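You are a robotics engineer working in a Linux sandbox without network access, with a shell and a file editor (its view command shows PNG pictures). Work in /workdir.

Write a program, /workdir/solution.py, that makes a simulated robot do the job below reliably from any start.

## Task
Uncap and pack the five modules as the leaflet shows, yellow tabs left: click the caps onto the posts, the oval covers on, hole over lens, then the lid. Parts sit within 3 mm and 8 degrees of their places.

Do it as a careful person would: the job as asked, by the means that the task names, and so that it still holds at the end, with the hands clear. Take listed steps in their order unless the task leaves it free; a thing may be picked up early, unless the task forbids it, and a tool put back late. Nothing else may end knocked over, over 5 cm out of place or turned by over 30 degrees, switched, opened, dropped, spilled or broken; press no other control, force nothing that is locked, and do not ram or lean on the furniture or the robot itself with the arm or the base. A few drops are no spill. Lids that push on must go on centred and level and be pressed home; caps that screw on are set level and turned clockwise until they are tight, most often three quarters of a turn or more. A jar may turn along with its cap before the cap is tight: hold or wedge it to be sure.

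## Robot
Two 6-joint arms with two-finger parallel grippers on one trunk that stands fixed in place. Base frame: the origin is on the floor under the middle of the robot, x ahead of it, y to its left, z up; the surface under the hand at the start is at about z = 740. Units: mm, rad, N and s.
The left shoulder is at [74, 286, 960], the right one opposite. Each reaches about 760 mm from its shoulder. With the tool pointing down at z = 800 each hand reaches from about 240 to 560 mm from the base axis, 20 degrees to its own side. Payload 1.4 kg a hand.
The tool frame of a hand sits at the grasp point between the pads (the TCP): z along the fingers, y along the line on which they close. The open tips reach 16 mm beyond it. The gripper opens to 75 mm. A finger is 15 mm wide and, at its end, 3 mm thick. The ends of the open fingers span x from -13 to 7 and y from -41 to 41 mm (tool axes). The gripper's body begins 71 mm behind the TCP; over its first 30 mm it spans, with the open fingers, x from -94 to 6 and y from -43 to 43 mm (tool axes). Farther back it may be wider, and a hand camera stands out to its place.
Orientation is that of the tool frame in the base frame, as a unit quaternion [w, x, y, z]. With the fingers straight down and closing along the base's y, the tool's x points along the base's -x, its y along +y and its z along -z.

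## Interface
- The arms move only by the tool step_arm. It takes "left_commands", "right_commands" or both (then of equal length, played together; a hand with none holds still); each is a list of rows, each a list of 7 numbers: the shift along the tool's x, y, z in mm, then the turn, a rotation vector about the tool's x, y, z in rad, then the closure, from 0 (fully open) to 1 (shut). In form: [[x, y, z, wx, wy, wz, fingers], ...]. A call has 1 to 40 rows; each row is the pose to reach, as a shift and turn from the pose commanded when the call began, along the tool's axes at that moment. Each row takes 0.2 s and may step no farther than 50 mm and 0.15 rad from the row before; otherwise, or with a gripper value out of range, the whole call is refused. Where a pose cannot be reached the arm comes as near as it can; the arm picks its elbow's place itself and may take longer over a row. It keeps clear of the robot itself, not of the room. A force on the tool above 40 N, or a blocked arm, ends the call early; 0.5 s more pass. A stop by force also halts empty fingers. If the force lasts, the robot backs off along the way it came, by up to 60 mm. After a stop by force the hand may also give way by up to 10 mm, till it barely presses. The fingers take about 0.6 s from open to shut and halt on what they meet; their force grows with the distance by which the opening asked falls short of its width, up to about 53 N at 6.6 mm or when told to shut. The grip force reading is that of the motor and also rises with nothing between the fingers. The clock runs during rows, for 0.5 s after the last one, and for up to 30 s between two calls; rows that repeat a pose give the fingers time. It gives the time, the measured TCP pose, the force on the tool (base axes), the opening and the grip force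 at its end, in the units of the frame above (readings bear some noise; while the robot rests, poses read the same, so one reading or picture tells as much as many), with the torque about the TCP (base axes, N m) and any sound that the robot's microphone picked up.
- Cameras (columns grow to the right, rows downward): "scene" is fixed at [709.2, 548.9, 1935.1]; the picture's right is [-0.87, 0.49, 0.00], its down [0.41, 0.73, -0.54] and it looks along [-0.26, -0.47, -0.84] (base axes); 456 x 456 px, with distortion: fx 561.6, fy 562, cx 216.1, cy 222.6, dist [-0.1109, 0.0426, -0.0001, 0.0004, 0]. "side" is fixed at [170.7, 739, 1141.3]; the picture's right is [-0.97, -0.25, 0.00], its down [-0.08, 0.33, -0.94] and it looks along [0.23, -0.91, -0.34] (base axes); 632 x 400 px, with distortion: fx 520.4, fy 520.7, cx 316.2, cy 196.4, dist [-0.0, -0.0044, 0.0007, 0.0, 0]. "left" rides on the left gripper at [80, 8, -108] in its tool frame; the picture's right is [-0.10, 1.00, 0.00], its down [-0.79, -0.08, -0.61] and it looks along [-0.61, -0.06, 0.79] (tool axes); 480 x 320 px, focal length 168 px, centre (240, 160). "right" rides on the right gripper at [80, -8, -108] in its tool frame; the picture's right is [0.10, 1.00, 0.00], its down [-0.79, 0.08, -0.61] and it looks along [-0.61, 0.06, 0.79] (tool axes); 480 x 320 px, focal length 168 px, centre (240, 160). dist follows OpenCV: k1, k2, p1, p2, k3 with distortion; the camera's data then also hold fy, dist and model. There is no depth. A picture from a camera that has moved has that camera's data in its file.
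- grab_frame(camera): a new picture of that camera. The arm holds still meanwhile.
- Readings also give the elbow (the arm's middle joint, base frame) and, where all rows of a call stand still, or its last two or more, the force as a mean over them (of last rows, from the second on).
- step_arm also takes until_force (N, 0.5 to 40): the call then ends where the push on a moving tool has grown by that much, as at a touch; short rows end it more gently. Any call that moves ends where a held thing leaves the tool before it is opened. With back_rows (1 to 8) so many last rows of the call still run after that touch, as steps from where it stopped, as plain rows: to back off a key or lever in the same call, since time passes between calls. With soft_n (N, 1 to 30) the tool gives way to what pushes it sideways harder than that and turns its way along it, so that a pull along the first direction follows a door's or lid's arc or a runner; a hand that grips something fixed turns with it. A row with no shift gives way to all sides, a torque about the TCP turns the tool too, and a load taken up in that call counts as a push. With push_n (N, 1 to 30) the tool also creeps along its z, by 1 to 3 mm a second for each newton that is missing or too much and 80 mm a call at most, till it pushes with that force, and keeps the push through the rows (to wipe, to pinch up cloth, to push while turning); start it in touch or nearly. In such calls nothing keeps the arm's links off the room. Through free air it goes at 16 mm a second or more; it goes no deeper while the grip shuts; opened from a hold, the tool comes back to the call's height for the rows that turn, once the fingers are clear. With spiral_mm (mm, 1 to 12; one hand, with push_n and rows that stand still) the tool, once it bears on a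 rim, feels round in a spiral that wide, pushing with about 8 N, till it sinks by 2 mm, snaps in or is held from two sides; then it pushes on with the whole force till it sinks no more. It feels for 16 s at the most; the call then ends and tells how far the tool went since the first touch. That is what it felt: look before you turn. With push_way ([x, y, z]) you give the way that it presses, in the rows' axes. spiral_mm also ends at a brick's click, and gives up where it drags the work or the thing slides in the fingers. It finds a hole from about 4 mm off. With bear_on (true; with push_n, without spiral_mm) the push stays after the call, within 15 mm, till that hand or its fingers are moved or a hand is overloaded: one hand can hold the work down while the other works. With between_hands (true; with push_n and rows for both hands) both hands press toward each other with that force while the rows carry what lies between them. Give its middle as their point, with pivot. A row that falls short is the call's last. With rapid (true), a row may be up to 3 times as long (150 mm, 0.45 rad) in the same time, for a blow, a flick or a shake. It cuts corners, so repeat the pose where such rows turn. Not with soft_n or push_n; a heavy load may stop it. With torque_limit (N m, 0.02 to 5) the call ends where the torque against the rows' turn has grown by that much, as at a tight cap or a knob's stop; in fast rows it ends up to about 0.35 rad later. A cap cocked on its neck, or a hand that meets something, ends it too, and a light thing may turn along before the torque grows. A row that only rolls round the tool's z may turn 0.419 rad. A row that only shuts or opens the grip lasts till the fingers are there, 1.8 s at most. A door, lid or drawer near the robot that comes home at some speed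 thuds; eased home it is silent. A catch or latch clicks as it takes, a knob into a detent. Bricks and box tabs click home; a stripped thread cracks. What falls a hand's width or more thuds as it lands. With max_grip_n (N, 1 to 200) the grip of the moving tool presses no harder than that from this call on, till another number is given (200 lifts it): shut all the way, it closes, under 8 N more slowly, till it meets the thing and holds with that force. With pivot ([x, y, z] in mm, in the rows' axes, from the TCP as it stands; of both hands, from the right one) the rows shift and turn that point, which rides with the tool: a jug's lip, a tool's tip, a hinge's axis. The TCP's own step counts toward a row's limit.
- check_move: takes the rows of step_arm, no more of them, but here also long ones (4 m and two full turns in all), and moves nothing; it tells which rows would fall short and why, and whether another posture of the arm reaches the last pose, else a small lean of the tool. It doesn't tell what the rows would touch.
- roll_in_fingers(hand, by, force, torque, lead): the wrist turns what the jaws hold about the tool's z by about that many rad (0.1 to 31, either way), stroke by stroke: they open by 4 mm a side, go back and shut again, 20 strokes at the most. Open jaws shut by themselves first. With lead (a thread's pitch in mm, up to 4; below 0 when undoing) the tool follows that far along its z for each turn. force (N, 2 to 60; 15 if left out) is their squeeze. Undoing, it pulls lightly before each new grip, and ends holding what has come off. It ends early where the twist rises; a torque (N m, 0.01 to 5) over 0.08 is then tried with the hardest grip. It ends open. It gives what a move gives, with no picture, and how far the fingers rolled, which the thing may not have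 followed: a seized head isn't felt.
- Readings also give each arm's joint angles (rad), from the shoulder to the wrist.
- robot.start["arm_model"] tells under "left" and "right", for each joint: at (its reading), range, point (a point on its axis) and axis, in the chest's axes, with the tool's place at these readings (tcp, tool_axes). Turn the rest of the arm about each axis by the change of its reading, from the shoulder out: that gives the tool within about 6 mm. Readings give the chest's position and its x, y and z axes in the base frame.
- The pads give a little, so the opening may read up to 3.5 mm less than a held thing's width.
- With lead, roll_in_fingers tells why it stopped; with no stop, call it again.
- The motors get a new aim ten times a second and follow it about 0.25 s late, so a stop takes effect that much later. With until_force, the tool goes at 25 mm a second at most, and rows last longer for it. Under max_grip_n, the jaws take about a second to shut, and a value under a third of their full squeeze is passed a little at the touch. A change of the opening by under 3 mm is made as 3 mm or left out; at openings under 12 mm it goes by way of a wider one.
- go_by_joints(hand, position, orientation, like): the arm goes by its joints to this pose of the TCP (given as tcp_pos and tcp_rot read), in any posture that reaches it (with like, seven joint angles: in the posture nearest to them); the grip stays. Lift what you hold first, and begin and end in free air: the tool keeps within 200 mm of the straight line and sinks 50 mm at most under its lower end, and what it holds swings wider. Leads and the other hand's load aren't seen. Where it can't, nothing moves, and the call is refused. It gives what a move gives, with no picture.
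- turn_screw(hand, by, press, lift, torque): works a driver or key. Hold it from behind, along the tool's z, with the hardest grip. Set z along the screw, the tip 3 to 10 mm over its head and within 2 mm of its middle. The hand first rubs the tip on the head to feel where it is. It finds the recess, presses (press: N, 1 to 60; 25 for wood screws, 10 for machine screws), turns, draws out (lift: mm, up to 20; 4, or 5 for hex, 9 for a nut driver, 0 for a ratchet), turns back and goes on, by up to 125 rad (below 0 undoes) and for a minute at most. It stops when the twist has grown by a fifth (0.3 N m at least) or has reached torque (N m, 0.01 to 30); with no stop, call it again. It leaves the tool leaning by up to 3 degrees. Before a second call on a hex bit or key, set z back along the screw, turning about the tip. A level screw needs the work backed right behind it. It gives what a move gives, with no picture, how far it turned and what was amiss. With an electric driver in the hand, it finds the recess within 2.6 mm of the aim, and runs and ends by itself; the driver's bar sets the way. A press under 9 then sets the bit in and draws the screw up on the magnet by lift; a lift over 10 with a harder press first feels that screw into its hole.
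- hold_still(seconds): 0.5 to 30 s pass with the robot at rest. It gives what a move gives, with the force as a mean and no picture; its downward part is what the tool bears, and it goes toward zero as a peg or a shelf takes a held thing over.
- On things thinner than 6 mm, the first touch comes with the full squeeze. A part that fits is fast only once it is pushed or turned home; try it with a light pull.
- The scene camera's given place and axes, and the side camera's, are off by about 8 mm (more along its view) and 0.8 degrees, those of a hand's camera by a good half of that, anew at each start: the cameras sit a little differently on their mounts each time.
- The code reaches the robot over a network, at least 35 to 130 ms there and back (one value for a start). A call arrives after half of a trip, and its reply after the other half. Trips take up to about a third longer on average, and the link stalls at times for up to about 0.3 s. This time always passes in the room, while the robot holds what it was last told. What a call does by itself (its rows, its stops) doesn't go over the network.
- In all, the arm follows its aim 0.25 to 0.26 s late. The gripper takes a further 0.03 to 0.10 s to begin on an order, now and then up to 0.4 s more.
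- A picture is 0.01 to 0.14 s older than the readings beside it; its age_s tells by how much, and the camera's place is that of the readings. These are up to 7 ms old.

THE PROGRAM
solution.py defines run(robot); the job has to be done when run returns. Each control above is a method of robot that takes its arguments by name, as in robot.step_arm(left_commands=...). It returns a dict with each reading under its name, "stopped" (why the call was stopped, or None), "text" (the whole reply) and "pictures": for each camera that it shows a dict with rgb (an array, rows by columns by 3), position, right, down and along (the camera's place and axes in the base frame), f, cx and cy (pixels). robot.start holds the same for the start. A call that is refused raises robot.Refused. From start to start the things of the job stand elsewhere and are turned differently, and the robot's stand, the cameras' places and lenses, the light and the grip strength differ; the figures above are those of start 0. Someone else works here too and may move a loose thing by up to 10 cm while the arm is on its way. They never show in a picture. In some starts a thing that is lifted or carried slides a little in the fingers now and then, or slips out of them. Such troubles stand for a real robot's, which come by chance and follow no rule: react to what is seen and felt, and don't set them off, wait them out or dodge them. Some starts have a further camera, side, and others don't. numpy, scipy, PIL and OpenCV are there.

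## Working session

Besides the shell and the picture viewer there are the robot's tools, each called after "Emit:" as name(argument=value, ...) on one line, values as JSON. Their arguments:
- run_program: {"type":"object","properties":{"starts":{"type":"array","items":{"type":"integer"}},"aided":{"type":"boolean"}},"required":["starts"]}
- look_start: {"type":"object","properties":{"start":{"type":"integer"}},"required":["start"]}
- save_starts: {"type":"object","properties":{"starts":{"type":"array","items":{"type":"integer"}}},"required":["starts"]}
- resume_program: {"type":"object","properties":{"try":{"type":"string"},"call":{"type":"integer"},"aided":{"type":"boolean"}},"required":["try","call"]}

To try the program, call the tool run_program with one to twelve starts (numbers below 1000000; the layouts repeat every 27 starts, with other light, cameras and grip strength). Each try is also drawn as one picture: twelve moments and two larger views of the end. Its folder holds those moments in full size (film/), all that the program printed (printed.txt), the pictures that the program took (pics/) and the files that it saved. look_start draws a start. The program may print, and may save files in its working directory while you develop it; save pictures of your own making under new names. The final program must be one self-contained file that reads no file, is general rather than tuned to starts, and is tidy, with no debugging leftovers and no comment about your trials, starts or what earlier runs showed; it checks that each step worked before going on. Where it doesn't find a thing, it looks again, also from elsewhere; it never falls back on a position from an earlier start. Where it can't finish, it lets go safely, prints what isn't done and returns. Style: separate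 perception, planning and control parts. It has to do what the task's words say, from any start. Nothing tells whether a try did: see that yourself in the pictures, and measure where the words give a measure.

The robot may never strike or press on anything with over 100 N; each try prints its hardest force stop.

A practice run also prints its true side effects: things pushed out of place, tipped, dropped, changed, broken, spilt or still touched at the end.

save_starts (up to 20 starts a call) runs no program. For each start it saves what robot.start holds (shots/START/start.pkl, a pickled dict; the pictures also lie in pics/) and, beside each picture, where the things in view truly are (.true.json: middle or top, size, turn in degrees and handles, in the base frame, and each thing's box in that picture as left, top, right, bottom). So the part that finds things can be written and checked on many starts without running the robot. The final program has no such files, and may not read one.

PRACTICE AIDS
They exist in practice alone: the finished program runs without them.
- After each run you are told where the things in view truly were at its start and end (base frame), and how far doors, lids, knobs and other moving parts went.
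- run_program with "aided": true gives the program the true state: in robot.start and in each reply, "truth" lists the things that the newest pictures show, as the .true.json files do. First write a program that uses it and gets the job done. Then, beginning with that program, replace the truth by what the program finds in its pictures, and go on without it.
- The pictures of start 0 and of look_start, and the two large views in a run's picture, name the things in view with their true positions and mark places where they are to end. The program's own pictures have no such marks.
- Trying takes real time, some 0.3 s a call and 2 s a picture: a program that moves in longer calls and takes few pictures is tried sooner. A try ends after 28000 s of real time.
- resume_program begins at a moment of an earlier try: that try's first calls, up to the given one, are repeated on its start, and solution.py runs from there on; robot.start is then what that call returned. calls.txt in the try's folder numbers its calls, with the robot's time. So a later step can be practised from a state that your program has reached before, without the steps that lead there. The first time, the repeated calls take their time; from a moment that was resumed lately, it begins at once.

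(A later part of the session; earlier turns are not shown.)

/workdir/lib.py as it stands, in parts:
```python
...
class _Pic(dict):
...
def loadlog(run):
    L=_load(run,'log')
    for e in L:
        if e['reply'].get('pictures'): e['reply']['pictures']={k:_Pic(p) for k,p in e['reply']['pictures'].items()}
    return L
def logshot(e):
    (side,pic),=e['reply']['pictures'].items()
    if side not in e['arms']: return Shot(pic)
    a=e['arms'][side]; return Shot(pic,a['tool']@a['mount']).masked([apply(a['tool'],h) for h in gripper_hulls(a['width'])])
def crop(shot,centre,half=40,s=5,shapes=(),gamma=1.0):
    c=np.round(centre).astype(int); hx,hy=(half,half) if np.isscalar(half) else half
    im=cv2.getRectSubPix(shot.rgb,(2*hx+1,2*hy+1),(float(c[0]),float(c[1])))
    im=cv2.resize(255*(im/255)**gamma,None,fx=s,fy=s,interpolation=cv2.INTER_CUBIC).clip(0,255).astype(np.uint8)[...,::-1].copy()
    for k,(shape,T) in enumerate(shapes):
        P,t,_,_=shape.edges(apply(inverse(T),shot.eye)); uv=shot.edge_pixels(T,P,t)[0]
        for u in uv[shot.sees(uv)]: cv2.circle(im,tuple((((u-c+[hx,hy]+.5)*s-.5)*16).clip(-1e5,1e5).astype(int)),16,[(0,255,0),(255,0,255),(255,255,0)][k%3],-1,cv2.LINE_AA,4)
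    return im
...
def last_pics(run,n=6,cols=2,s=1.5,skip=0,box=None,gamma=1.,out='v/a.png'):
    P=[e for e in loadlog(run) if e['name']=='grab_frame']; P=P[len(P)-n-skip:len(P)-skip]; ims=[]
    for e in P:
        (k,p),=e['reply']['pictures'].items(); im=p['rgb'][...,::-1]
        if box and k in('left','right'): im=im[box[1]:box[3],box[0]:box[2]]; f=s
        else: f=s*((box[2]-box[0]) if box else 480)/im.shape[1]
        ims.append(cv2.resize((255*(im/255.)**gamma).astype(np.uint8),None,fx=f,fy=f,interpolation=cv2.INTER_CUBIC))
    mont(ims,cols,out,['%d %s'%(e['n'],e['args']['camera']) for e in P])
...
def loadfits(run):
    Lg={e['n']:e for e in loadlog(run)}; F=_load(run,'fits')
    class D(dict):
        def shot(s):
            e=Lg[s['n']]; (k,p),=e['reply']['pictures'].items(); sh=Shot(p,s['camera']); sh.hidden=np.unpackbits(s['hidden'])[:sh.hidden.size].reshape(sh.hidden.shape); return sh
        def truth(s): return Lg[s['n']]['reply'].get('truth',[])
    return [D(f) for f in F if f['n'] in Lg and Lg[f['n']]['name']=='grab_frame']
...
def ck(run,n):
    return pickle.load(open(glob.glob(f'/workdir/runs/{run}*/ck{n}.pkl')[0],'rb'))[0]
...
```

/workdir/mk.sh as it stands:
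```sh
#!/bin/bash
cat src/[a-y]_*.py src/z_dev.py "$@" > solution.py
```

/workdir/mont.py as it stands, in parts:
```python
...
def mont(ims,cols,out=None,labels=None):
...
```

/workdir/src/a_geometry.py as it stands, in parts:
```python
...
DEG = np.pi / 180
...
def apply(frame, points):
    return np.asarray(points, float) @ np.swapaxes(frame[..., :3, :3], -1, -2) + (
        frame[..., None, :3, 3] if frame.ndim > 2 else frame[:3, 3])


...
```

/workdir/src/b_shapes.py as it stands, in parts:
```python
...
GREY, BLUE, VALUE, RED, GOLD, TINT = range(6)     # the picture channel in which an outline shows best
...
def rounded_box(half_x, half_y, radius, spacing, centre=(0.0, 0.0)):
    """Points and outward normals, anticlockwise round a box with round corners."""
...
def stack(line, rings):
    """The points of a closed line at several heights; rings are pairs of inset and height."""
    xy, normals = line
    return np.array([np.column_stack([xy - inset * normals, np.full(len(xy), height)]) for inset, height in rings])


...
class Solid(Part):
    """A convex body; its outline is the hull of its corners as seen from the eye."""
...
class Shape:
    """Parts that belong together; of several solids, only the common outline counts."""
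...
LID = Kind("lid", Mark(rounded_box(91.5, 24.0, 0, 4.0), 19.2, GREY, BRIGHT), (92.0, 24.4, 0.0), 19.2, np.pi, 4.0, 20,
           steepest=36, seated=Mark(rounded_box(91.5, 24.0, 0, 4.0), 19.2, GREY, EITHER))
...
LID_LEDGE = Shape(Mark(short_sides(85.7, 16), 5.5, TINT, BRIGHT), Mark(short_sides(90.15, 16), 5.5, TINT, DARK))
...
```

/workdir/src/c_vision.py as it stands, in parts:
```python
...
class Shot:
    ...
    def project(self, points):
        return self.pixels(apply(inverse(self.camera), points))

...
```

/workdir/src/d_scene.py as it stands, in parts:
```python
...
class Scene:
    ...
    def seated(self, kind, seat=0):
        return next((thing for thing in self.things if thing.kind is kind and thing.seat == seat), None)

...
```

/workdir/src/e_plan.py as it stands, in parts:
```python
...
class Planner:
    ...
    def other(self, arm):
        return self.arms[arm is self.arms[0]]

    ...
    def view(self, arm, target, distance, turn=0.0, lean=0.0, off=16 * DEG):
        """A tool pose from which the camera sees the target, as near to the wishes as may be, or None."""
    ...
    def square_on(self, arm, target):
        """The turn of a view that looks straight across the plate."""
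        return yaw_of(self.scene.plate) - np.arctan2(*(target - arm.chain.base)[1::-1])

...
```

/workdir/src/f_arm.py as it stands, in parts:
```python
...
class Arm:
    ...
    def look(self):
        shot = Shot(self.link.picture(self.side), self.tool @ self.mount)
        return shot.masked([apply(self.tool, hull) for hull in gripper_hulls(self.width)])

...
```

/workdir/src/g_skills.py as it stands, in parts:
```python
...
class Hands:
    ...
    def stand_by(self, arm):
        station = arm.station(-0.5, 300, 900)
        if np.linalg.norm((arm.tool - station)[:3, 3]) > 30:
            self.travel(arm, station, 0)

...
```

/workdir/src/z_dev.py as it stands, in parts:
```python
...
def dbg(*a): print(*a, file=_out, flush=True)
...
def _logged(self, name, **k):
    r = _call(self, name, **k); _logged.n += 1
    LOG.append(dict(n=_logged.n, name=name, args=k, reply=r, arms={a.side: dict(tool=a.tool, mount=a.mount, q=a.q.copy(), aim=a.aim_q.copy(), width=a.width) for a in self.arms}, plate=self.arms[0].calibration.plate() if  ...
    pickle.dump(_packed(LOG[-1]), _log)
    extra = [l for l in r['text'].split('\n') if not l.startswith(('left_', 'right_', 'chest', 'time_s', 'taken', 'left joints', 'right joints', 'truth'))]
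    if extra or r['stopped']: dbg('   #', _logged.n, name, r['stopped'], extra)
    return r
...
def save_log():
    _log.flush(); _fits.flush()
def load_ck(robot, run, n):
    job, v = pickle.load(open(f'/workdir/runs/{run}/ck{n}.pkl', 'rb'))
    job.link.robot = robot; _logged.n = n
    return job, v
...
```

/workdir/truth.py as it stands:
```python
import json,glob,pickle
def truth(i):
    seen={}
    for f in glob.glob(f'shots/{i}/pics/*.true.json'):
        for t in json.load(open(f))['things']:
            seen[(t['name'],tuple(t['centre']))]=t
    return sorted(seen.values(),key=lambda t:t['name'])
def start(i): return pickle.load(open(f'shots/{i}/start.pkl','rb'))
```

```bash
cd /workdir; cat src/b_shapes.py | sed -n 1,400p | grep -n -i "lid" ; grep -n "def gauge_lid" -A42 src/c_vision.py; grep -n "def press" -A22 src/e_plan.py;  grep -n "def view" -A25 src/e_plan.py; grep -n "def over_tray" -A22 src/e_plan.py
```

```text
97:class Solid(Part):
126:class Sunk(Solid):
141:    """Parts that belong together; of several solids, only the common outline counts."""
148:        solids = [part for part in self.parts if isinstance(part, Solid)]
152:            for other in solids if part in solids else ():
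280:POCKET_FLOOR, COVER_ON_MODULE, LID_ON_BLISTER = 1.0, 12.0, 5.5
286:POST = Solid(stack(circle(12.62, 1.6), [(4.1, 17.85), (1.88, 15.6), (0, 9.1), (0, 0)]), 30, BLUE)
293:MODULE_HEAD = Solid(stack(rounded_box(6.66, 10.3, 6.66, 1.6), [(0, 19.75), (0, 9)]))
296:COVER_BODY = Solid(stack(rounded_box(8.55, 12.55, 8.55, 1.6), [(1.0, 10.3), (0, 8.8), (0, 0)]))
303:CAP = Kind("cap", Shape(Solid(CAP_BODY), CAP_DISC), ROUND, 10.6, 0, 1.0, 35, steepest=31)
304:CAPPED = Kind("capped module", Shape(Solid(CAPPED_BODY), Mark(circle(6.89, 2.0), 21.6, GREY, BRIGHT)), ROUND, 21.6, 0, 11.5, 35,
306:MODULE = Kind("module", Shape(Solid(MODULE_BASE), MODULE_HEAD), ROUND, 19.75, TURN, 12.0, 20, waist=(7.0, 10.6, 7.0),
312:LID = Kind("lid", Mark(rounded_box(91.5, 24.0, 0, 4.0), 19.2, GREY, BRIGHT), (92.0, 24.4, 0.0), 19.2, np.pi, 4.0, 20,
314:LID_ENDS = Mark(short_sides(91.5, 20), 19.2, GREY, BRIGHT)
315:LID_LEDGE = Shape(Mark(short_sides(85.7, 16), 5.5, TINT, BRIGHT), Mark(short_sides(90.15, 16), 5.5, TINT, DARK))
316:LID_OVER_TRAY = Shape(Solid(stack(rounded_box(92.0, 24.4, 2.0, 1.5), [(1.75, 19.2), (0.45, 18.6), (0, 10), (0, -0.5)]), 160, TINT),
317:                      LID_LEDGE, Mark((grid(span(80, 8), [-18.5, 18.5]), grid(np.zeros(21), [-1, 1])), 5.5, TINT, BRIGHT))
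203:def gauge_lid(shot, expected):
204-    """The exact pose of a held lid that is seen against a red tray, or None if that is in doubt."""
205-    shifts = span(16, 0.5)
206-    frames = expected @ pose(np.outer(shifts, [1, 0, 0]))
207-    scores = sum(contrast(shot, shape, frames, blur=0.7, limit=0.15) for shape in (LID_LEDGE, LID_OVER_TRAY))
208-    scores -= 0.004 * np.abs(shifts)
209-    best = scores.argmax()
210-    fit = fit_shape(shot, LID_OVER_TRAY, frames[best], [3, 0.3, 2, 0.01, 0.02, 0.015], reaches=(2, 1.5), faintest=2.5)
211-    dbg('    gauge', shifts[best], '%.3f %.3f %.2f' % (scores[best], scores[np.abs(shifts - shifts[best]) > 2].max(), fit.share))  # DEV
212-    return fit.pose if scores[best] > scores[np.abs(shifts - shifts[best]) > 2].max() + 0.015 and fit.share > 0.3 else None
213-
214-
215-def find_mount(picture, tool):
216-    """The hand camera's true pose in the tool frame, from the outline of the open fingers."""
217-    nominal = inverse(tool) @ picture_pose(picture)
218-    shot = Shot(picture, np.eye(4))
219-    expected = inverse(nominal)
220-    fingers = Fingers(75.0)
221-    start = best_pose(shot, fingers, pose(grid(span(10, 2), span(10, 2), span(20, 4))) @ expected, blur=1.5)
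222-    fit = fit_shape(shot, fingers, start, [6, 6, 6, 0.006, 0.006, 0.006], expected, (4, 3, 2, 1.5))
223-    return inverse(fit.pose), fit.share
224-
225-
226-def blobs(mask, smallest):
227-    count, _, stats, centres = cv2.connectedComponentsWithStats(mask.astype(np.uint8))
228-    return [(centres[k], stats[k, 4]) for k in range(1, count) if stats[k, 4] >= smallest]
229-
230-
231-def yellowness(rgb):
232-    red, green, blue = np.moveaxis(rgb, -1, 0)
233-    return (np.minimum(red, 1.15 * green) - blue) / (red + 20)
234-
235-
236-def guess_plate(shots):
237-    """The plate's rough pose, from its row of five yellow posts, or None."""
238-    row = POST_PITCH * np.arange(-2, 3)
239-    best, best_score = None, 2.5
240-    for shot in shots:
241-        found = [shot.on_plane(uv, TABLE_Z + 17)[:2] for uv, _ in blobs(yellowness(shot.rgb) > 0.42, 15)]
242-        found = np.array([xy for xy in found if 200 < xy[0] < 750 and abs(xy[1]) < 450]).reshape(-1, 2)
243-        for a, b in itertools.permutations(found, 2):
244-            gaps = round(np.linalg.norm(b - a) / POST_PITCH)
245-            along = (b - a) / np.linalg.norm(b - a)
329:    def press(self, thing):
330-        """The best way to set the finger tips on the thing's top."""
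331-        grasps = Grasps.on_top(thing.kind)
332-        options = [(arm, self.take_costs(arm, thing, grasps)) for arm in self.arms if arm.load is None]
333-        return min((Carry(costs.min(), arm, grasps[costs.argmin()]) for arm, costs in options if np.isfinite(costs).any()),
334-                   key=lambda plan: plan.cost, default=Carry())
335-
336-    def meeting(self, holder, takes):
337-        """Where in the air the other hand can best take the holder's load: its pose and which grip."""
338-        taker, upright = self.other(holder), inverse(holder.load_pose)[2, 2] < 0
339-        toward = holder.chain.mirror * (1 if upright else -1)
340-        x, bearing, tilt, spin = grid([340, 380], span(40 * DEG, 10 * DEG), np.arange(55, 100, 7.5) * DEG,
341-                                      np.arange(0, TURN, 10 * DEG)).T
342-        axes = rotation(np.outer(bearing, UP)) @ rotation(np.outer(-toward * tilt, [1, 0, 0])) @ rotation(np.outer(spin, UP))
343-        frames = pose(np.column_stack([x, 0 * x, 870 + 0 * x]), axes)
344-        held = self.strain(holder, frames @ inverse(holder.load_pose))
345-        frames, held = frames[np.isfinite(held)], held[np.isfinite(held)]
346-        back = pose([0, 0, -60 if upright else 60])
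347-        total = held[:, None] + takes.costs + np.maximum(self.strain(taker, frames[:, None] @ takes.grips),
348-                                                         self.strain(taker, frames[:, None] @ back @ takes.grips))
349-        place, k = np.unravel_index(np.argsort(total, axis=None)[:200], total.shape)
350-        total, blocks = total[place, k], self.scene.blocks([holder.load]) + [TABLE] + ROBOT_BODY
351-        for tools in (frames[place] @ inverse(holder.load_pose), frames[place] @ takes.grips[k], frames[place] @ back @ takes.grips[k]):
368:    def view(self, arm, target, distance, turn=0.0, lean=0.0, off=16 * DEG):
369-        """A tool pose from which the camera sees the target, as near to the wishes as may be, or None."""
370-        turns, leans = grid(span(90 * DEG, 15 * DEG), np.arange(-20, 51, 5) * DEG).T
371-        bearing = np.arctan2(*(target - arm.chain.base)[1::-1])
372-        tilt = rotation(np.outer(leans, [np.sin(bearing), -np.cos(bearing), 0]))
373-        axes = tilt @ rotation(np.outer(bearing + turns, UP)) @ FINGERS_DOWN
374-        tools = pose(target - distance * axes @ [-np.sin(off), 0, np.cos(off)] - axes @ arm.mount[:3, 3], axes)
375-        costs = self.strain(arm, tools) + self.cramped(arm, tools) + np.abs(turns - turn) + 2 * np.abs(leans - lean)
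376-        blocks = self.scene.blocks([arm.load]) + ROBOT_BODY + hand_blocks(self.other(arm))
377-        costs[(self.gaps(tools, arm.width, blocks).min(0) < 20) | (hand_points(tools, arm.width)[..., 2].min(-1) < SAFE_Z - 10)] = np.inf
378-        return tools[costs.argmin()] if np.isfinite(costs.min()) else None
379-
380-    def square_on(self, arm, target):
381-        """The turn of a view that looks straight across the plate."""
382-        return yaw_of(self.scene.plate) - np.arctan2(*(target - arm.chain.base)[1::-1])
383-
384-    def side_views(self, arm, tool, behind=False):
385-        """Poses above and beside a grasp, or rather behind it, the best first, for a close look at its place."""
386-        tools = raised(tool, 60) @ pose([[0, 35, 0], [0, -35, 0], [-45, 0, 0], [0, 0, 0]])
387-        gaps = self.gaps(tools, arm.width if behind else 60.0, self.scene.blocks(self.scene.things) + ROBOT_BODY).min(0)
388-        costs = np.minimum(self.strain(arm, tools) + self.cramped(arm, tools), 50) + np.maximum(15 - gaps, 0)
389-        order = np.argsort(costs + [0, 0, -3 if behind else 1.5, 2])
390-        return tools[order[:max(np.count_nonzero(costs < 12), 1)]]
391-
392-    # ---- ways
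393-
311:    def over_tray(self, arm):
312-        """Up to three different tool poses that hold the lid before the red of a tray, the best first."""
313-        steps = step_pose(grid(span(80, 20), span(80, 20), [38], [0], [0], np.arange(0, TURN, 15 * DEG)))
314-        costs, tools = [np.zeros(0)], [np.zeros((0, 4, 4))]
315-        for frame, half in self.scene.trays:
316-            tools.append(frame @ steps @ inverse(arm.load_pose))
317-            eye, corners = (tools[-1] @ arm.mount)[:, None, :3, 3], apply(frame @ steps, grid([-92, 92], [-25, 25], [19]))
318-            behind = eye + (corners - eye) * (eye[..., 2:] - TABLE_Z - TRAY_FLOOR) / (eye - corners)[..., 2:]
319-            outside = np.maximum(Block(frame, *half, 80).distance(behind + 32 * UP) + 32, 0)
320-            costs.append((outside * (100 / np.linalg.norm(corners - eye, axis=2)) ** 3).sum(1) / 10)
321-        costs, tools, chosen = np.concatenate(costs), np.concatenate(tools), []
322-        costs += self.strain(arm, tools) + self.cramped(arm, tools) + np.linalg.norm(tools[:, :3, 0] - arm.tool[:3, 0], axis=1) / 4
323-        costs[self.gaps(tools, arm.width, self.scene.blocks([arm.load])).min(0) < 10] = np.inf
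324-        while len(chosen) < 3 and np.isfinite(costs).any():
325-            chosen.append(tools[costs.argmin()])
326-            costs[np.linalg.norm((tools - chosen[-1])[:, :3, 0], axis=1) < 0.4] = np.inf
327-        return chosen
328-
329-    def press(self, thing):
330-        """The best way to set the finger tips on the thing's top."""
331-        grasps = Grasps.on_top(thing.kind)
332-        options = [(arm, self.take_costs(arm, thing, grasps)) for arm in self.arms if arm.load is None]
333-        return min((Carry(costs.min(), arm, grasps[costs.argmin()]) for arm, costs in options if np.isfinite(costs).any()),
```

```bash
cd /workdir; ls runs/046_start281/pics | tail -5; ls runs/046_start281/film; cat src/f_arm.py
```

```text
321_left.png
331_left.json
331_left.png
348_left.json
348_left.png
00_0s.png
01_30s.png
02_47s.png
03_80s.png
04_116s.png
05_165s.png
06_206s.png
07_248s.png
08_311s.png
09_386s.png
10_454s.png
11_559s.png


# ======================================================================================
# Control: the arms, their calibration and their friction
# ======================================================================================

class Calibration:
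    """A Kalman filter for the plate's pose and for what parts an arm's readings from the truth."""

    OFFSET, SAG, PLAY, FLANGE, DRIFT, BASE = (slice(6 * k, 6 * k + 6) for k in range(6))
    MEAN = 1e-3 * np.array([[0, 0, 0, 0, 0, 0], [0, 7, 3, 25, 45, 0], [3.2, 1.6, 0.4, 1.4, 1.7, 1.4],
                            [0, 0, 500, 0, -2, -1], [0, 0, 0, 0, 0, 0], [0, 0, 0, 0, -14, 0]]).ravel()
    SPREAD = 1e-3 * np.array([[12, 20, 20, 70, 60, 60], [0.1, 4, 3, 8, 14, 0.1], [0.6, 0.5, 0.3, 0.3, 0.4, 0.3],
                              [500, 400, 600, 3, 3, 3], [0.8, 0.8, 1.0, 1.7, 1.7, 1.2], [4e3, 4e3, 3e3, 2, 3, 0.1]]).ravel()
    OUTLIER = 14.0

    def __init__(self):
        self.start_over(np.eye(4))

    def part(self, side):
        first = 3 + len(self.MEAN) * (side == "right")
        return slice(first, first + len(self.MEAN))

    def plate(self, state=None):
        state = self.state if state is None else state
        zero = np.zeros(state.shape[:-1])
        return pose(np.stack([state[..., 0], state[..., 1], zero + TABLE_Z], -1),
                    rotation(np.stack([zero, zero, state[..., 2]], -1)))

    def start_over(self, plate):
        self.state = np.r_[plate[:2, 3], yaw_of(plate), self.MEAN, self.MEAN]
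        self.covariance = np.diag(np.r_[30, 30, 0.03, self.SPREAD, self.SPREAD] ** 2)

    def fix_plate(self):
        """Take the plate's pose as exact from now on."""
        self.covariance = self.covariance - self.covariance[:, :3] @ np.linalg.solve(self.covariance[:3, :3], self.covariance[:3])
        self.covariance[:3], self.covariance[:, :3] = 0.0, 0.0

    def forget_drift(self, side, distance):
        """What was learnt of one spot fades as the hand leaves it."""
        keep = np.exp(-distance / 120.0)
        index = np.arange(len(self.state))[self.part(side)][self.DRIFT]
        self.state[index] *= keep
        self.covariance[index] *= keep
        self.covariance[:, index] *= keep
        self.covariance[index, index] += (1 - keep ** 2) * self.SPREAD[self.DRIFT] ** 2

    def update(self, predict, seen, information):
        """Take in a relative pose that was seen; predict gives that pose for an array of states."""
        noise = np.linalg.inv(information + np.diag([1e-4] * 3 + [1.0] * 3))
        noise += np.diag([0.08, 0.08, 0.08, 4e-4, 4e-4, 4e-4]) ** 2
        steps = np.sqrt(np.abs(np.diag(self.covariance))) * 1e-2 + 1e-7
        state = self.state
        for _ in range(3):
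            errors = pose_step(inverse(seen) @ predict(np.vstack([state, state + np.diag(steps)])))
            jacobian = ((errors[1:] - errors[0]) / steps[:, None]).T
            surprise = errors[0] + jacobian @ (self.state - state)
            doubt = np.linalg.inv(jacobian @ self.covariance @ jacobian.T + noise)
            gain = self.covariance @ jacobian.T @ doubt
            state = self.state - gain @ surprise
        distance = np.sqrt(surprise @ doubt @ surprise)
        if distance < self.OUTLIER:
            self.state = state
            self.covariance = self.covariance - gain @ jacobian @ self.covariance
            self.covariance = (self.covariance + self.covariance.T) / 2
        return distance


class Link:
    """The calls to the robot, with the newest readings."""

    def __init__(self, robot):
        self.robot, self.reading, self.arms = robot, robot.start, []
        self.clicks = 0

    def call(self, name, **arguments):
        try:
            reply = getattr(self.robot, name)(**arguments)
        except self.robot.Refused as refusal:
            raise Trouble(f"the robot refused {name}: {refusal}") from None
        self.clicks += any(sound in str(reply.get("heard")) for sound in ("snap", "click", "pop"))
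        if "left_tcp_pos" in reply:
            self.reading = reply
            for arm in self.arms:
                arm.read(reply)
        return reply

    def picture(self, camera):
        return self.call("grab_frame", camera=camera)["pictures"][camera]


class Arm:
    """One arm, moved by true poses of its tool: it makes up for friction, play and offsets."""

    OPEN = 75.0
    MIDDLE = np.array([0.0, 0.45, 1.6, 1.09, np.pi / 2, 0.0])
    STIFFNESS = np.array([80e3, 80e3, 80e3, 10e3, 10e3, 10e3])      # N mm per rad
    LAG = {1: np.array([7, 23, 13, 22, 17, 10]) * 1e-3, -1: np.array([7, 28, 18, 22, 17, 14]) * 1e-3}   # by sense of turning
    BLOCKED = 0.135                                                 # the lead at which the robot takes a joint to be blocked
    SCATTER = np.array([1.5, 2, 2, 5, 4, 4]) * 1e-3                 # by how much a joint misses its mark

    def __init__(self, link, side, calibration):
        self.link, self.side, self.calibration = link, side, calibration
        self.chain = Chain(link.reading, side)
        self.q, self.slack = self.chain.home.copy(), np.zeros(6)
        self.lag = dict(self.LAG)
        self.closure, self.mount = 0.0, None
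        self.load, self.load_pose = None, None
        self.read(link.reading)
        self.aim_q = self.q.copy()
        link.arms.append(self)

    # ---- where the arm is

    def read(self, reply):
        w, x, y, z = reply[self.side + "_tcp_rot"]
        self.read_pose = pose(reply[self.side + "_tcp_pos"], Rotation.from_quat([x, y, z, w]).as_matrix())
        q = np.array(reply[self.side + "_joint angles"])[Chain.JOINTS]
        tool, jacobian = self.chain.jacobian(q)
        shift = jacobian[:3]
        q = q + shift.T @ np.linalg.solve(shift @ shift.T + 4e4 * np.eye(3), self.read_pose[:3, 3] - tool[:3, 3])
        self.take_up_slack(q)
        self.width = reply[self.side + "_gripper_width"]
        self.force = np.array(reply[self.side + "_force"])

    def take_up_slack(self, q):
        play = np.maximum(self.parameters()[Calibration.PLAY], 2e-4)
        self.slack = np.clip(self.slack + (q - self.q) / play, -1, 1)
        self.q = q

    def parameters(self, state=None):
        return (self.calibration.state if state is None else state)[..., self.calibration.part(self.side)]

    def burden(self, q):
        """The lever of the hand's weight about each joint, in units of 300 mm."""
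        tool, points, axes = self.chain.frames(q)
        return -np.cross(axes, apply(tool, np.array([[-44.0, 0.0, -130.0]])) - points)[..., 2] / 300

    def joint_error(self, q, slack, parameters):
        return (parameters[..., Calibration.OFFSET] + parameters[..., Calibration.DRIFT]
                + parameters[..., Calibration.SAG] * self.burden(q) - parameters[..., Calibration.PLAY] * slack)

    def tool_at(self, q, slack, state=None):
        parameters = self.parameters(state)
        tool = self.chain.forward(q + self.joint_error(q, slack, parameters))
        return self.footing(parameters) @ tool @ step_pose(parameters[..., Calibration.FLANGE])

    def footing(self, parameters):
        """How the arm's foot has to stand, given that the TCP reads nearly true in the middle posture."""
        true = self.chain.forward(self.MIDDLE + self.joint_error(self.MIDDLE, 0.0, parameters))
        return pose(self.chain.forward(self.MIDDLE)[:3, 3]) @ step_pose(parameters[..., Calibration.BASE]) @ pose(-true[..., :3, 3])

    @property
    def tool(self):
        return self.tool_at(self.q, self.slack)

    @property
    def from_below(self):
        return self.load is not None and self.load_pose[2, 2] > 0 and self.load.kind is MODULE

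    def joints_for(self, goal):
        """The readings at which the tool truly is at the goal, without play, and the miss."""
        parameters = self.parameters()
        goal = inverse(self.footing(parameters)) @ goal @ inverse(step_pose(parameters[Calibration.FLANGE]))
        q, miss = self.chain.solve(goal)
        return q - self.joint_error(q, 0.0, parameters), miss

    def rough_joints(self, goals):
        parameters = self.parameters()
        q, short = self.chain.posture(inverse(self.footing(parameters)) @ goals)
        return q - parameters[Calibration.OFFSET], short

    def station(self, first_joint, radius, height):
        """A tool pose with the fingers down, straight ahead of the first joint at this angle."""
        bearing = -self.chain.mirror * first_joint
        return pose([*(self.chain.base[:2] + radius * np.array([np.cos(bearing), np.sin(bearing)])), height], tool_axes(bearing))

    def force_lead(self, force, point):
        """How far the joints' commands have to be ahead to push with this force at this point."""
        tool, points, axes = self.chain.frames(self.q)
        return np.cross(axes, apply(tool @ inverse(self.tool), point) - points) @ force / self.STIFFNESS

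    def hulls(self):
        """Convex bodies that hold the whole arm."""
        hand = gripper_hulls(self.width) + [box_corners((-90, -45, -215), (5, 45, -100)), box_corners((0, -22, -134), (104, 22, -102))]
        joints, cube = self.chain.frames(self.q)[1], box_corners((-45,) * 3, (45,) * 3)
        return [apply(self.tool, hull) for hull in hand] + [np.vstack([a + cube, b + cube]) for a, b in zip(joints[:4], joints[1:5])]

    def look(self):
        shot = Shot(self.link.picture(self.side), self.tool @ self.mount)
        return shot.masked([apply(self.tool, hull) for hull in gripper_hulls(self.width)])

    def learn_from_plate(self, shot, fit):
        def predict(states):
            return inverse(self.tool_at(self.q, self.slack, states) @ self.mount) @ self.calibration.plate(states)

        distance = self.calibration.update(predict, inverse(shot.camera) @ fit.pose, fit.information)
        shot.camera = self.tool @ self.mount
        return distance

    # ---- moving

    def rows(self, aims):
        steps = pose_step(inverse(self.chain.forward(self.aim_q)) @ self.chain.forward(aims))
        return [[*map(float, step), float(self.closure)] for step in steps]

    def send(self, aims, **options):
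        """Command these joint angles, a row each."""
        aims = np.clip(np.atleast_2d(aims), self.chain.low + 0.002, self.chain.high - 0.002)
        before = self.tool
        for first in range(0, len(aims), 16):
            part = aims[first:first + 16] if len(aims) - first > 22 else aims[first:]
            reply = self.link.call("step_arm", **{self.side + "_commands": self.rows(part)}, **options)
            self.aim_q = part[-1]
            if "out of reach" in reply["text"]:
                reply = {**reply, "stopped": reply["stopped"] or "out of reach"}
            for arm in self.link.arms if reply["stopped"] else ():
                arm.regain_command()
            if reply["stopped"] or len(part) != 16:
                break
        if np.abs(self.aim_q - self.q)[:3].max() > 0.11 and np.linalg.norm(self.force) < 9:     # the robot aims elsewhere
            self.regain_command()
        self.calibration.forget_drift(self.side, np.linalg.norm((self.tool - before)[:3] @ [100, 0, 0, 1]))
        return reply

    def regain_command(self):
        """After a stop it is unknown what either arm's joints are told: give them a whole pose, here or near by."""
        self.aim_q = self.q.copy()
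        for shift in ([0, 0, 0], [10, 0, 10], [25, 0, 25], [50, 0, 50]):
            frame = shifted(self.chain.forward(self.q), shift)
            x, y, z, w = Rotation.from_matrix(frame[:3, :3]).as_quat()
            with contextlib.suppress(Trouble):
                self.link.call("go_by_joints", hand=self.side, position=frame[:3, 3].tolist(), orientation=[w, x, y, z])
                self.aim_q = self.chain.solve(frame)[0]
                break

    def friction(self, q):
        """Each joint's friction as a share of its usual one: that of the shoulder grows with its burden."""
        return np.where(np.arange(6) == 1, np.clip(0.12 + 0.77 * self.burden(q), 0.5, 1.4), 1.0)

    def lead(self, q, direction, ahead):
        """How far the command has to be ahead of each joint to move it, or may stay ahead without moving it."""
        forth, back = self.friction(q) * [self.lag[1], -self.lag[-1]]
        return np.select([direction > 0, direction < 0], [forth, back], np.clip(ahead, 0.7 * back, 0.7 * forth))

    def follow(self, path, rest=2, **options):
        """Move through postures given without play, leading each joint by its friction."""
        play = self.parameters()[Calibration.PLAY]
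        here, ahead, slack, aims = self.q - play * self.slack, self.aim_q - self.q, self.slack, []
        for q in path:
            moving = np.abs(q - here) > 0.0012
            direction = np.sign(q - here) * moving
            here, slack = np.where(moving, q, here), np.where(moving, direction, slack)
            ahead = self.lead(q, direction, ahead)
            aims.append(here + play * slack + ahead)
        reply = self.send(self.spaced(aims + aims[-1:] * rest), **options)
        self.slack = np.where(np.abs(path - path[-1]).max(0) > 0.02, slack, self.slack)
        return reply

    def spaced(self, aims):
        """The same way with rows added where a step would be too long."""
        result, last = [], self.aim_q
        for aim in aims:
            step = pose_step(inverse(self.chain.forward(last)) @ self.chain.forward(aim))
            count = int(max(np.linalg.norm(step[:3]) / 44, np.linalg.norm(step[3:]) / 0.135, np.abs(aim - last).max() / 0.135)) + 1
            result += [last + (aim - last) * (k + 1) / count for k in range(count)]
            last = aim
        return np.array(result)

    def move(self, goal, speed=150.0, rest=2, **options):
        """Take the tool along a straight line, easing in at the end."""
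        step = pose_step(inverse(self.tool) @ goal)
        seconds = max(np.linalg.norm(step[:3]) / speed, np.linalg.norm(step[3:]) / 0.5)
        count = int(np.ceil(1.3 * seconds / 0.2))
        share = 1 - (1 - np.arange(1, count + 1) / count) ** 1.4
        frames = between(self.tool, goal, share)
        return self.follow(self.joints_for(frames)[0], rest, **options)

    def settle(self, goal, tolerance=0.7, tries=8, weight=(1, 1, 0.7, 20, 20, 15)):
        """Nudge the joints until the tool is at the goal; true if it was there already."""
        subsets, weight = grid(*[[0, 1]] * 6), np.array(weight)
        for attempt in range(tries):
            tool = self.tool
            error = weight * np.r_[goal[:3, 3] - tool[:3, 3], rotation_vector(goal[:3, :3] @ tool[:3, :3].T)]
            if np.linalg.norm(error) < tolerance * (1.25 if attempt == 0 else 1):
                return attempt == 0
            columns = (weight[:, None] * self.chain.jacobian(self.q)[1]) * subsets[:, None, :]
            rows = np.swapaxes(columns, 1, 2)
            changes = np.linalg.solve(rows @ columns + 25.0 * np.eye(6), (rows @ error)[..., None])
            left = ((columns @ changes)[..., 0] - error) ** 2
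            jitter = (columns * self.SCATTER * 0.6) ** 2
            cost = left.sum(1) + jitter.sum((1, 2))
            change = changes[1 + cost[1:].argmin(), :, 0]
            self.nudge(change)
        return False

    def nudge(self, change, learn=True):
        direction = np.sign(change)
        play = self.parameters()[Calibration.PLAY]
        before, ahead = self.q, self.aim_q - self.q
        travel = change + play * (direction - self.slack) * (direction != 0)
        lead = self.lead(before, direction, ahead)
        lead = lead * np.where(direction != 0, np.clip(ahead / np.where(lead, lead, 1), 1, 1.4), 1)
        self.send(self.spaced([before + travel + lead] * 2))
        moved = learn & ((self.q - before) * direction > 0.001)
        for sense in (1, -1):
            felt = np.clip(sense * (self.aim_q - self.q) / self.friction(self.q), 0.5 * self.LAG[sense], 1.5 * self.LAG[sense])
            self.lag[sense] = self.lag[sense] + 0.3 * (moved & (direction == sense)) * (felt - self.lag[sense])

    def sweep(self, point):
        """How a point that rides with the tool moves with each of the first three joints."""
        _, points, axes = self.chain.frames(self.q)
        return np.cross(axes, apply(self.chain.forward(self.q), point) - points)[:3].T

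    def downward(self, point):
        """The way that this point of the tool goes for each millimetre that the second joint lowers it."""
        way = self.sweep(point)[:, 1]
        return way / -way[2]

    def aim_dip(self, point, mouth, gap, leeway, tries=6):
        """Nudge the arm until a dip takes this point of the tool through the mouth; true if it was so already."""
        for attempt in range(tries):
            sweep, down = self.sweep(point), self.downward(point)
            away = mouth[:3, 3] - apply(self.tool, point)
            miss = np.linalg.norm((away + away[2] * down) @ mouth[:3, :2] / leeway)
            if miss < (1.4 if attempt == 0 else 1) and abs(away[2] + gap) < 2.2:
                return attempt == 0
            change = np.linalg.solve(sweep, away - gap * down)
            worth = np.abs(change) * np.linalg.norm(sweep, axis=0) > [0.6 * min(leeway), 1.8, 0.6 * min(leeway)]
            self.nudge(np.r_[change * worth, 0, 0, 0])
        return False

    def dip(self, point, height):
        """Lower a point of the tool to this height by the second joint alone: the others' friction cannot lead it astray."""
        self.nudge(np.eye(6)[1] * (height - apply(self.tool, point)[2]) / self.sweep(point)[2, 1], learn=False)

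    def set_width(self, width, **options):
        self.closure = float(np.clip(1 - width / self.OPEN, 0, 1))
        return self.send([self.aim_q] * 2, **options)
```

```bash
cd /workdir; cat > e22.py <<'EOF'
import traceback, os
def run(robot):
    job, v = load_ck(robot, '046_start281', 208)
    try:
        lid = job.scene.seated(LID, 0); P = lid.pose
        for arm, s in ((job.right, -1), (job.left, 1)):
            job.stand_by(job.planner.other(arm)); arm.closure = 0.
            t = lid.place + [0, s * 85, 10]
            for turn, lean in ((0, 45), (0, 15), (-s * 50, 35)):
                ok = job.view(arm, t, 140, job.planner.square_on(arm, t) + turn * DEG, lean * DEG)
                if ok: job.look(arm); dbg('view', _logged.n, arm.side, turn, lean)
    except Exception: dbg(traceback.format_exc()); print('EXC', traceback.format_exc()[-200:])
    finally: save_log()
EOF
./mk.sh e22.py
```

```text
(no output)
```

Emit:
resume_program(try="046_start281", call=208, aided=true)

```text
start 281: the program ran to its end; ended at 406 s after 15 calls; force stops 0; side effects: none; picture: runs/047_start281/film.png
truly, at the start (base frame, mm): blister strip middle [338.0, -218.0, 746.0], turned -91.0 degrees; sample module middle [507.0, 408.0, 758.0], turned -56.0 degrees; sample module middle [501.0, 303.0, 758.0], turned -151.0 degrees; sample module middle [444.0, 356.0, 758.0], turned 19.0 degrees; sample module middle [385.0, 409.0, 758.0], turned -111.0 degrees; sample module middle [379.0, 302.0, 758.0], turned 69.0 degrees; round transport cap middle [507.0, 408.0, 765.0], turned -56.0 degrees; oval face cover middle [555.0, -44.0, 745.0], turned 67.0 degrees; round transport cap middle [501.0, 303.0, 765.0], turned -151.0 degrees;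 oval face cover middle [427.0, -252.0, 753.0], turned -155.0 degrees; round transport cap middle [444.0, 356.0, 765.0], turned 19.0 degrees; oval face cover middle [468.0, -297.0, 753.0], turned 80.0 degrees; round transport cap middle [385.0, 409.0, 765.0], turned -111.0 degrees; oval face cover middle [574.0, -166.0, 745.0], turned 42.0 degrees; round transport cap middle [379.0, 302.0, 765.0], turned 69.0 degrees; oval face cover middle [437.0, -351.0, 753.0], turned 23.0 degrees
truly, at the end (base frame, mm): blister strip middle [395.0, 29.0, 756.0], turned -90.0 degrees; sample module middle [507.0, 408.0, 758.0], turned -56.0 degrees; sample module middle [501.0, 303.0, 758.0], turned -151.0 degrees; sample module middle [444.0, 356.0, 758.0], turned 19.0 degrees; sample module middle [385.0, 409.0, 758.0], turned -111.0 degrees; sample module middle [379.0, 302.0, 758.0], turned 69.0 degrees; round transport cap middle [507.0, 408.0, 765.0], turned -56.0 degrees; oval face cover middle [555.0, -44.0, 745.0], turned 67.0 degrees; round transport cap middle [501.0, 303.0, 765.0], turned -151.0 degrees; oval face cover middle [427.0, -252.0, 753.0], turned -155.0 degrees; round transport cap middle [444.0, 356.0, 765.0], turned 19.0 degrees; oval face cover middle [468.0, -297.0, 753.0], turned 80.0 degrees; round transport cap middle [385.0, 409.0, 765.0], turned -111.0 degrees; oval face cover middle [574.0, -166.0, 745.0], turned 42.0 degrees; round transport cap middle [379.0, 302.0, 765.0], turned 69.0 degrees; oval face cover middle [437.0, -351.0, 753.0], turned 23.0 degrees
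```

```bash
cd /workdir; cat runs/047_start281/dev.txt; python -c "
from lib import *
last_pics('047_start281',6,2,2.2,box=(80,40,400,240))"
```

```text
view 212 right 0 45
    plate 133 0.80 [-0.13 -0.16 -0.06]
view 214 right 0 15
view 216 right 50 35
view 219 left 0 45
view 221 left 0 15
view 223 left -50 35
```

View /workdir/v/a.png

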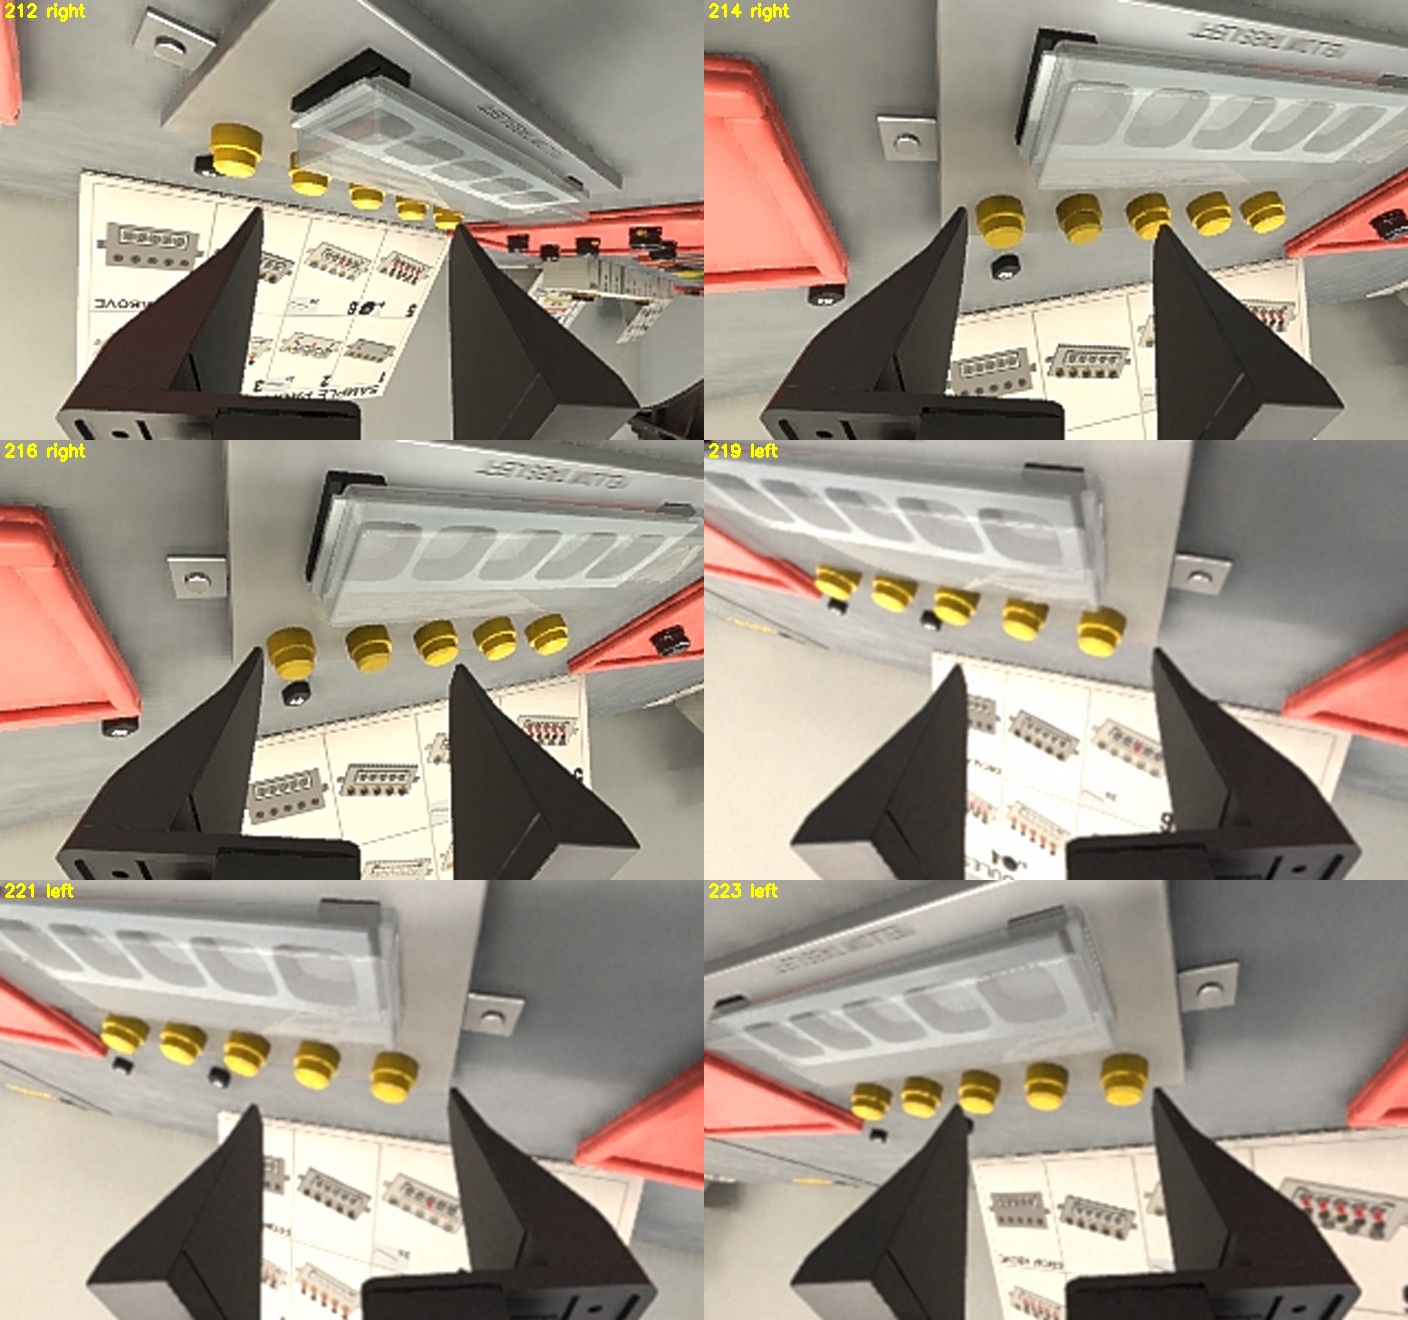

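```bash
cd /workdir; cat > s1.py <<'EOF'
from lib import *
job=ck('046_start281',208); lid=job.scene.seated(LID,0); P=lid.pose
box=Solid(stack(rounded_box(92.0, 24.4, 2.0, 1.5), [(1.75, 19.2), (0.45, 18.6), (0, 10), (0, -0.5)]), 160, TINT)
ims=[]
for e in loadlog('047_start281'):
    if e['name']!='grab_frame' or e['n'] in (216,221): continue
    sh=logshot(e); s=-1 if 'right' in e['reply']['pictures'] else 1
    c=sh.project(lid.place+[0,s*75,8])
    ims+= [crop(sh,c,(45,40),7,[]), crop(sh,c,(45,40),7,[(Shape(box),P),(LID_LEDGE,P)])]
mont(ims[:4],2,'v/a.png'); mont(ims[4:],2,'v/b.png')
EOF
python s1.py
```

```text
(no output)
```

View /workdir/v/a.png

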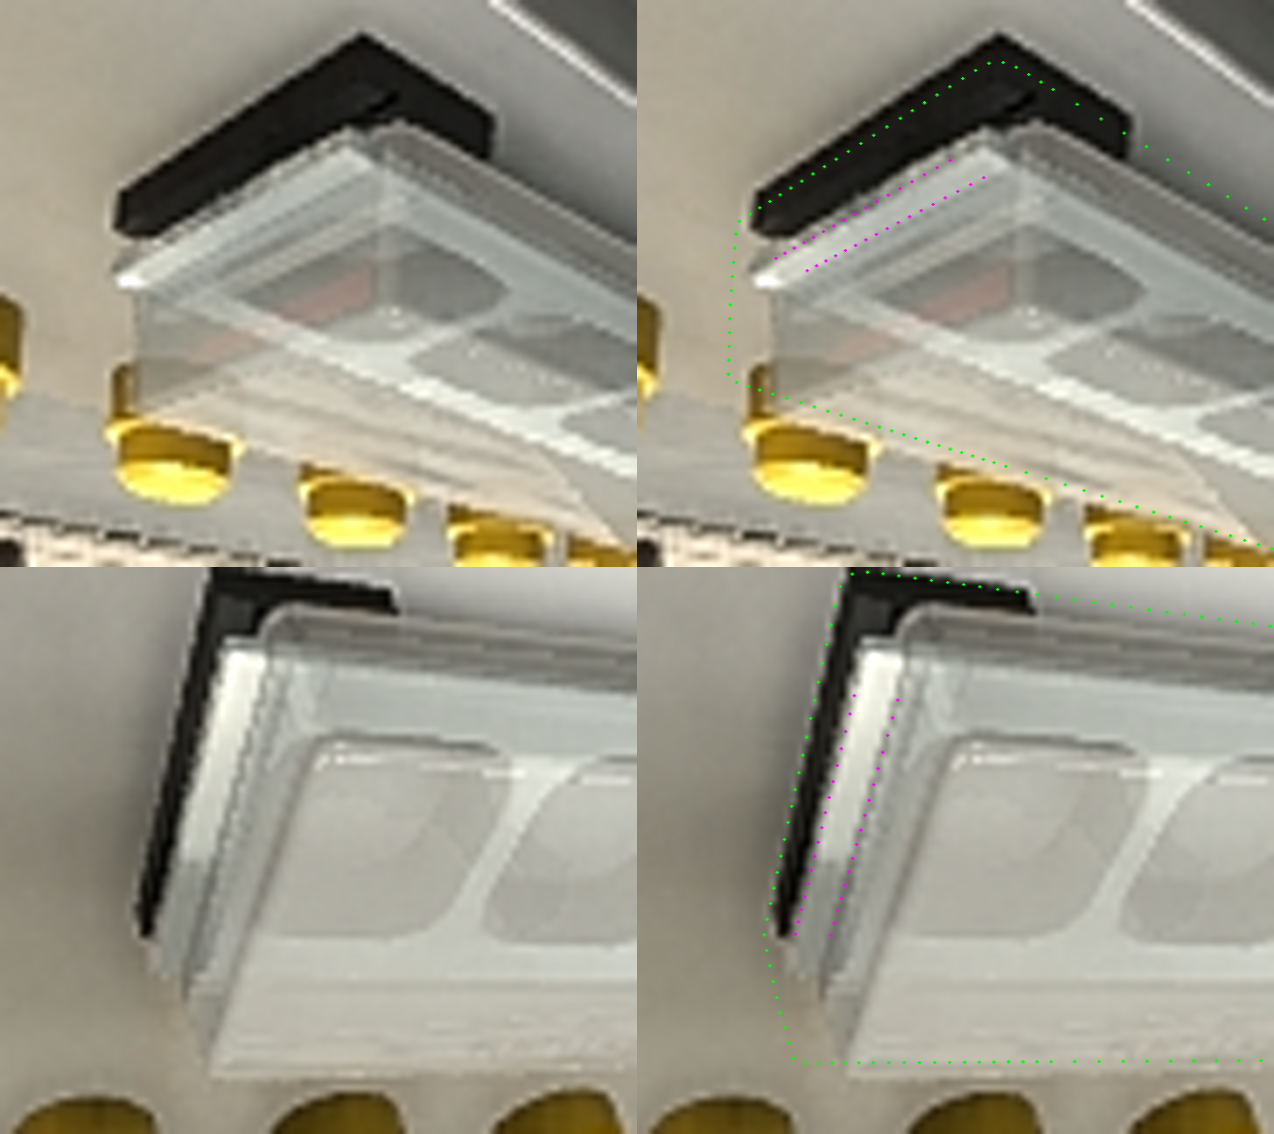

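View /workdir/v/b.png

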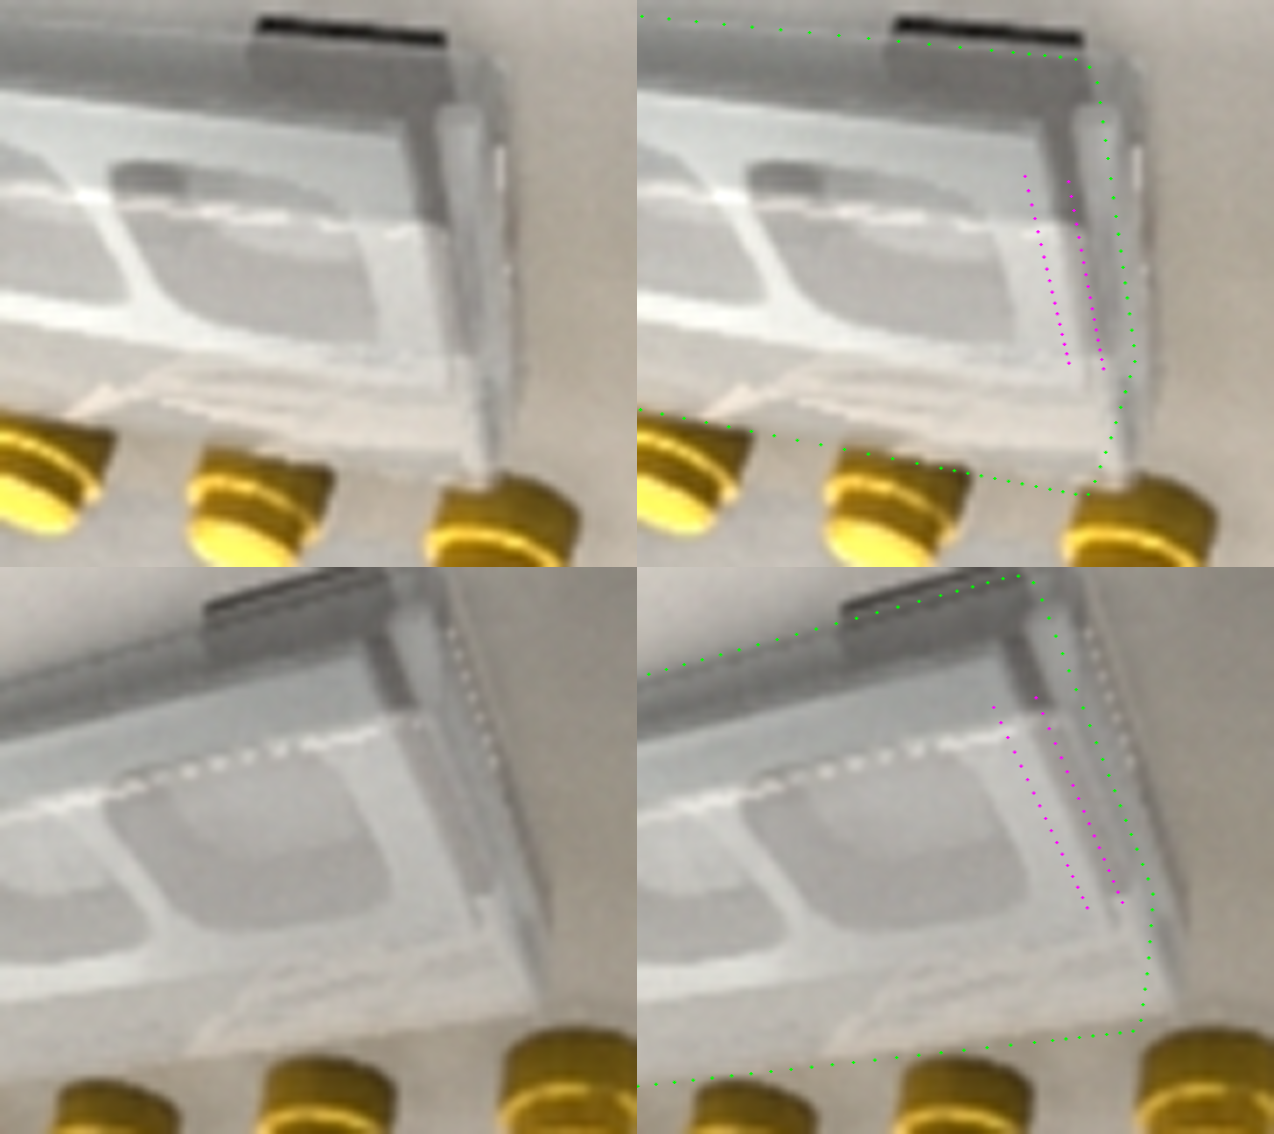

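```bash
cd /workdir; cat > s2.py <<'EOF'
from lib import *
import sys
ims=[];lab=[]
for run in sys.argv[1:]:
    for f in loadfits(run):
        if f['by']=='gauge_lid':
            sh=f.shot(); c=sh.project(apply(f['pose'],[0,0,10]))
            uv=sh.project(apply(f['pose'],[[92,0,10],[-92,0,10]]))
            ims+= [crop(sh,c,(150,120),2.3,[]), crop(sh,c,(150,120),2.3,[(f['shape'],f['pose'])])]; lab+=['%s %d'%(run,f['n'])]*2
mont(ims,2,'v/a.png',lab)
EOF
python s2.py 046_start281
```

```text
(no output)
```

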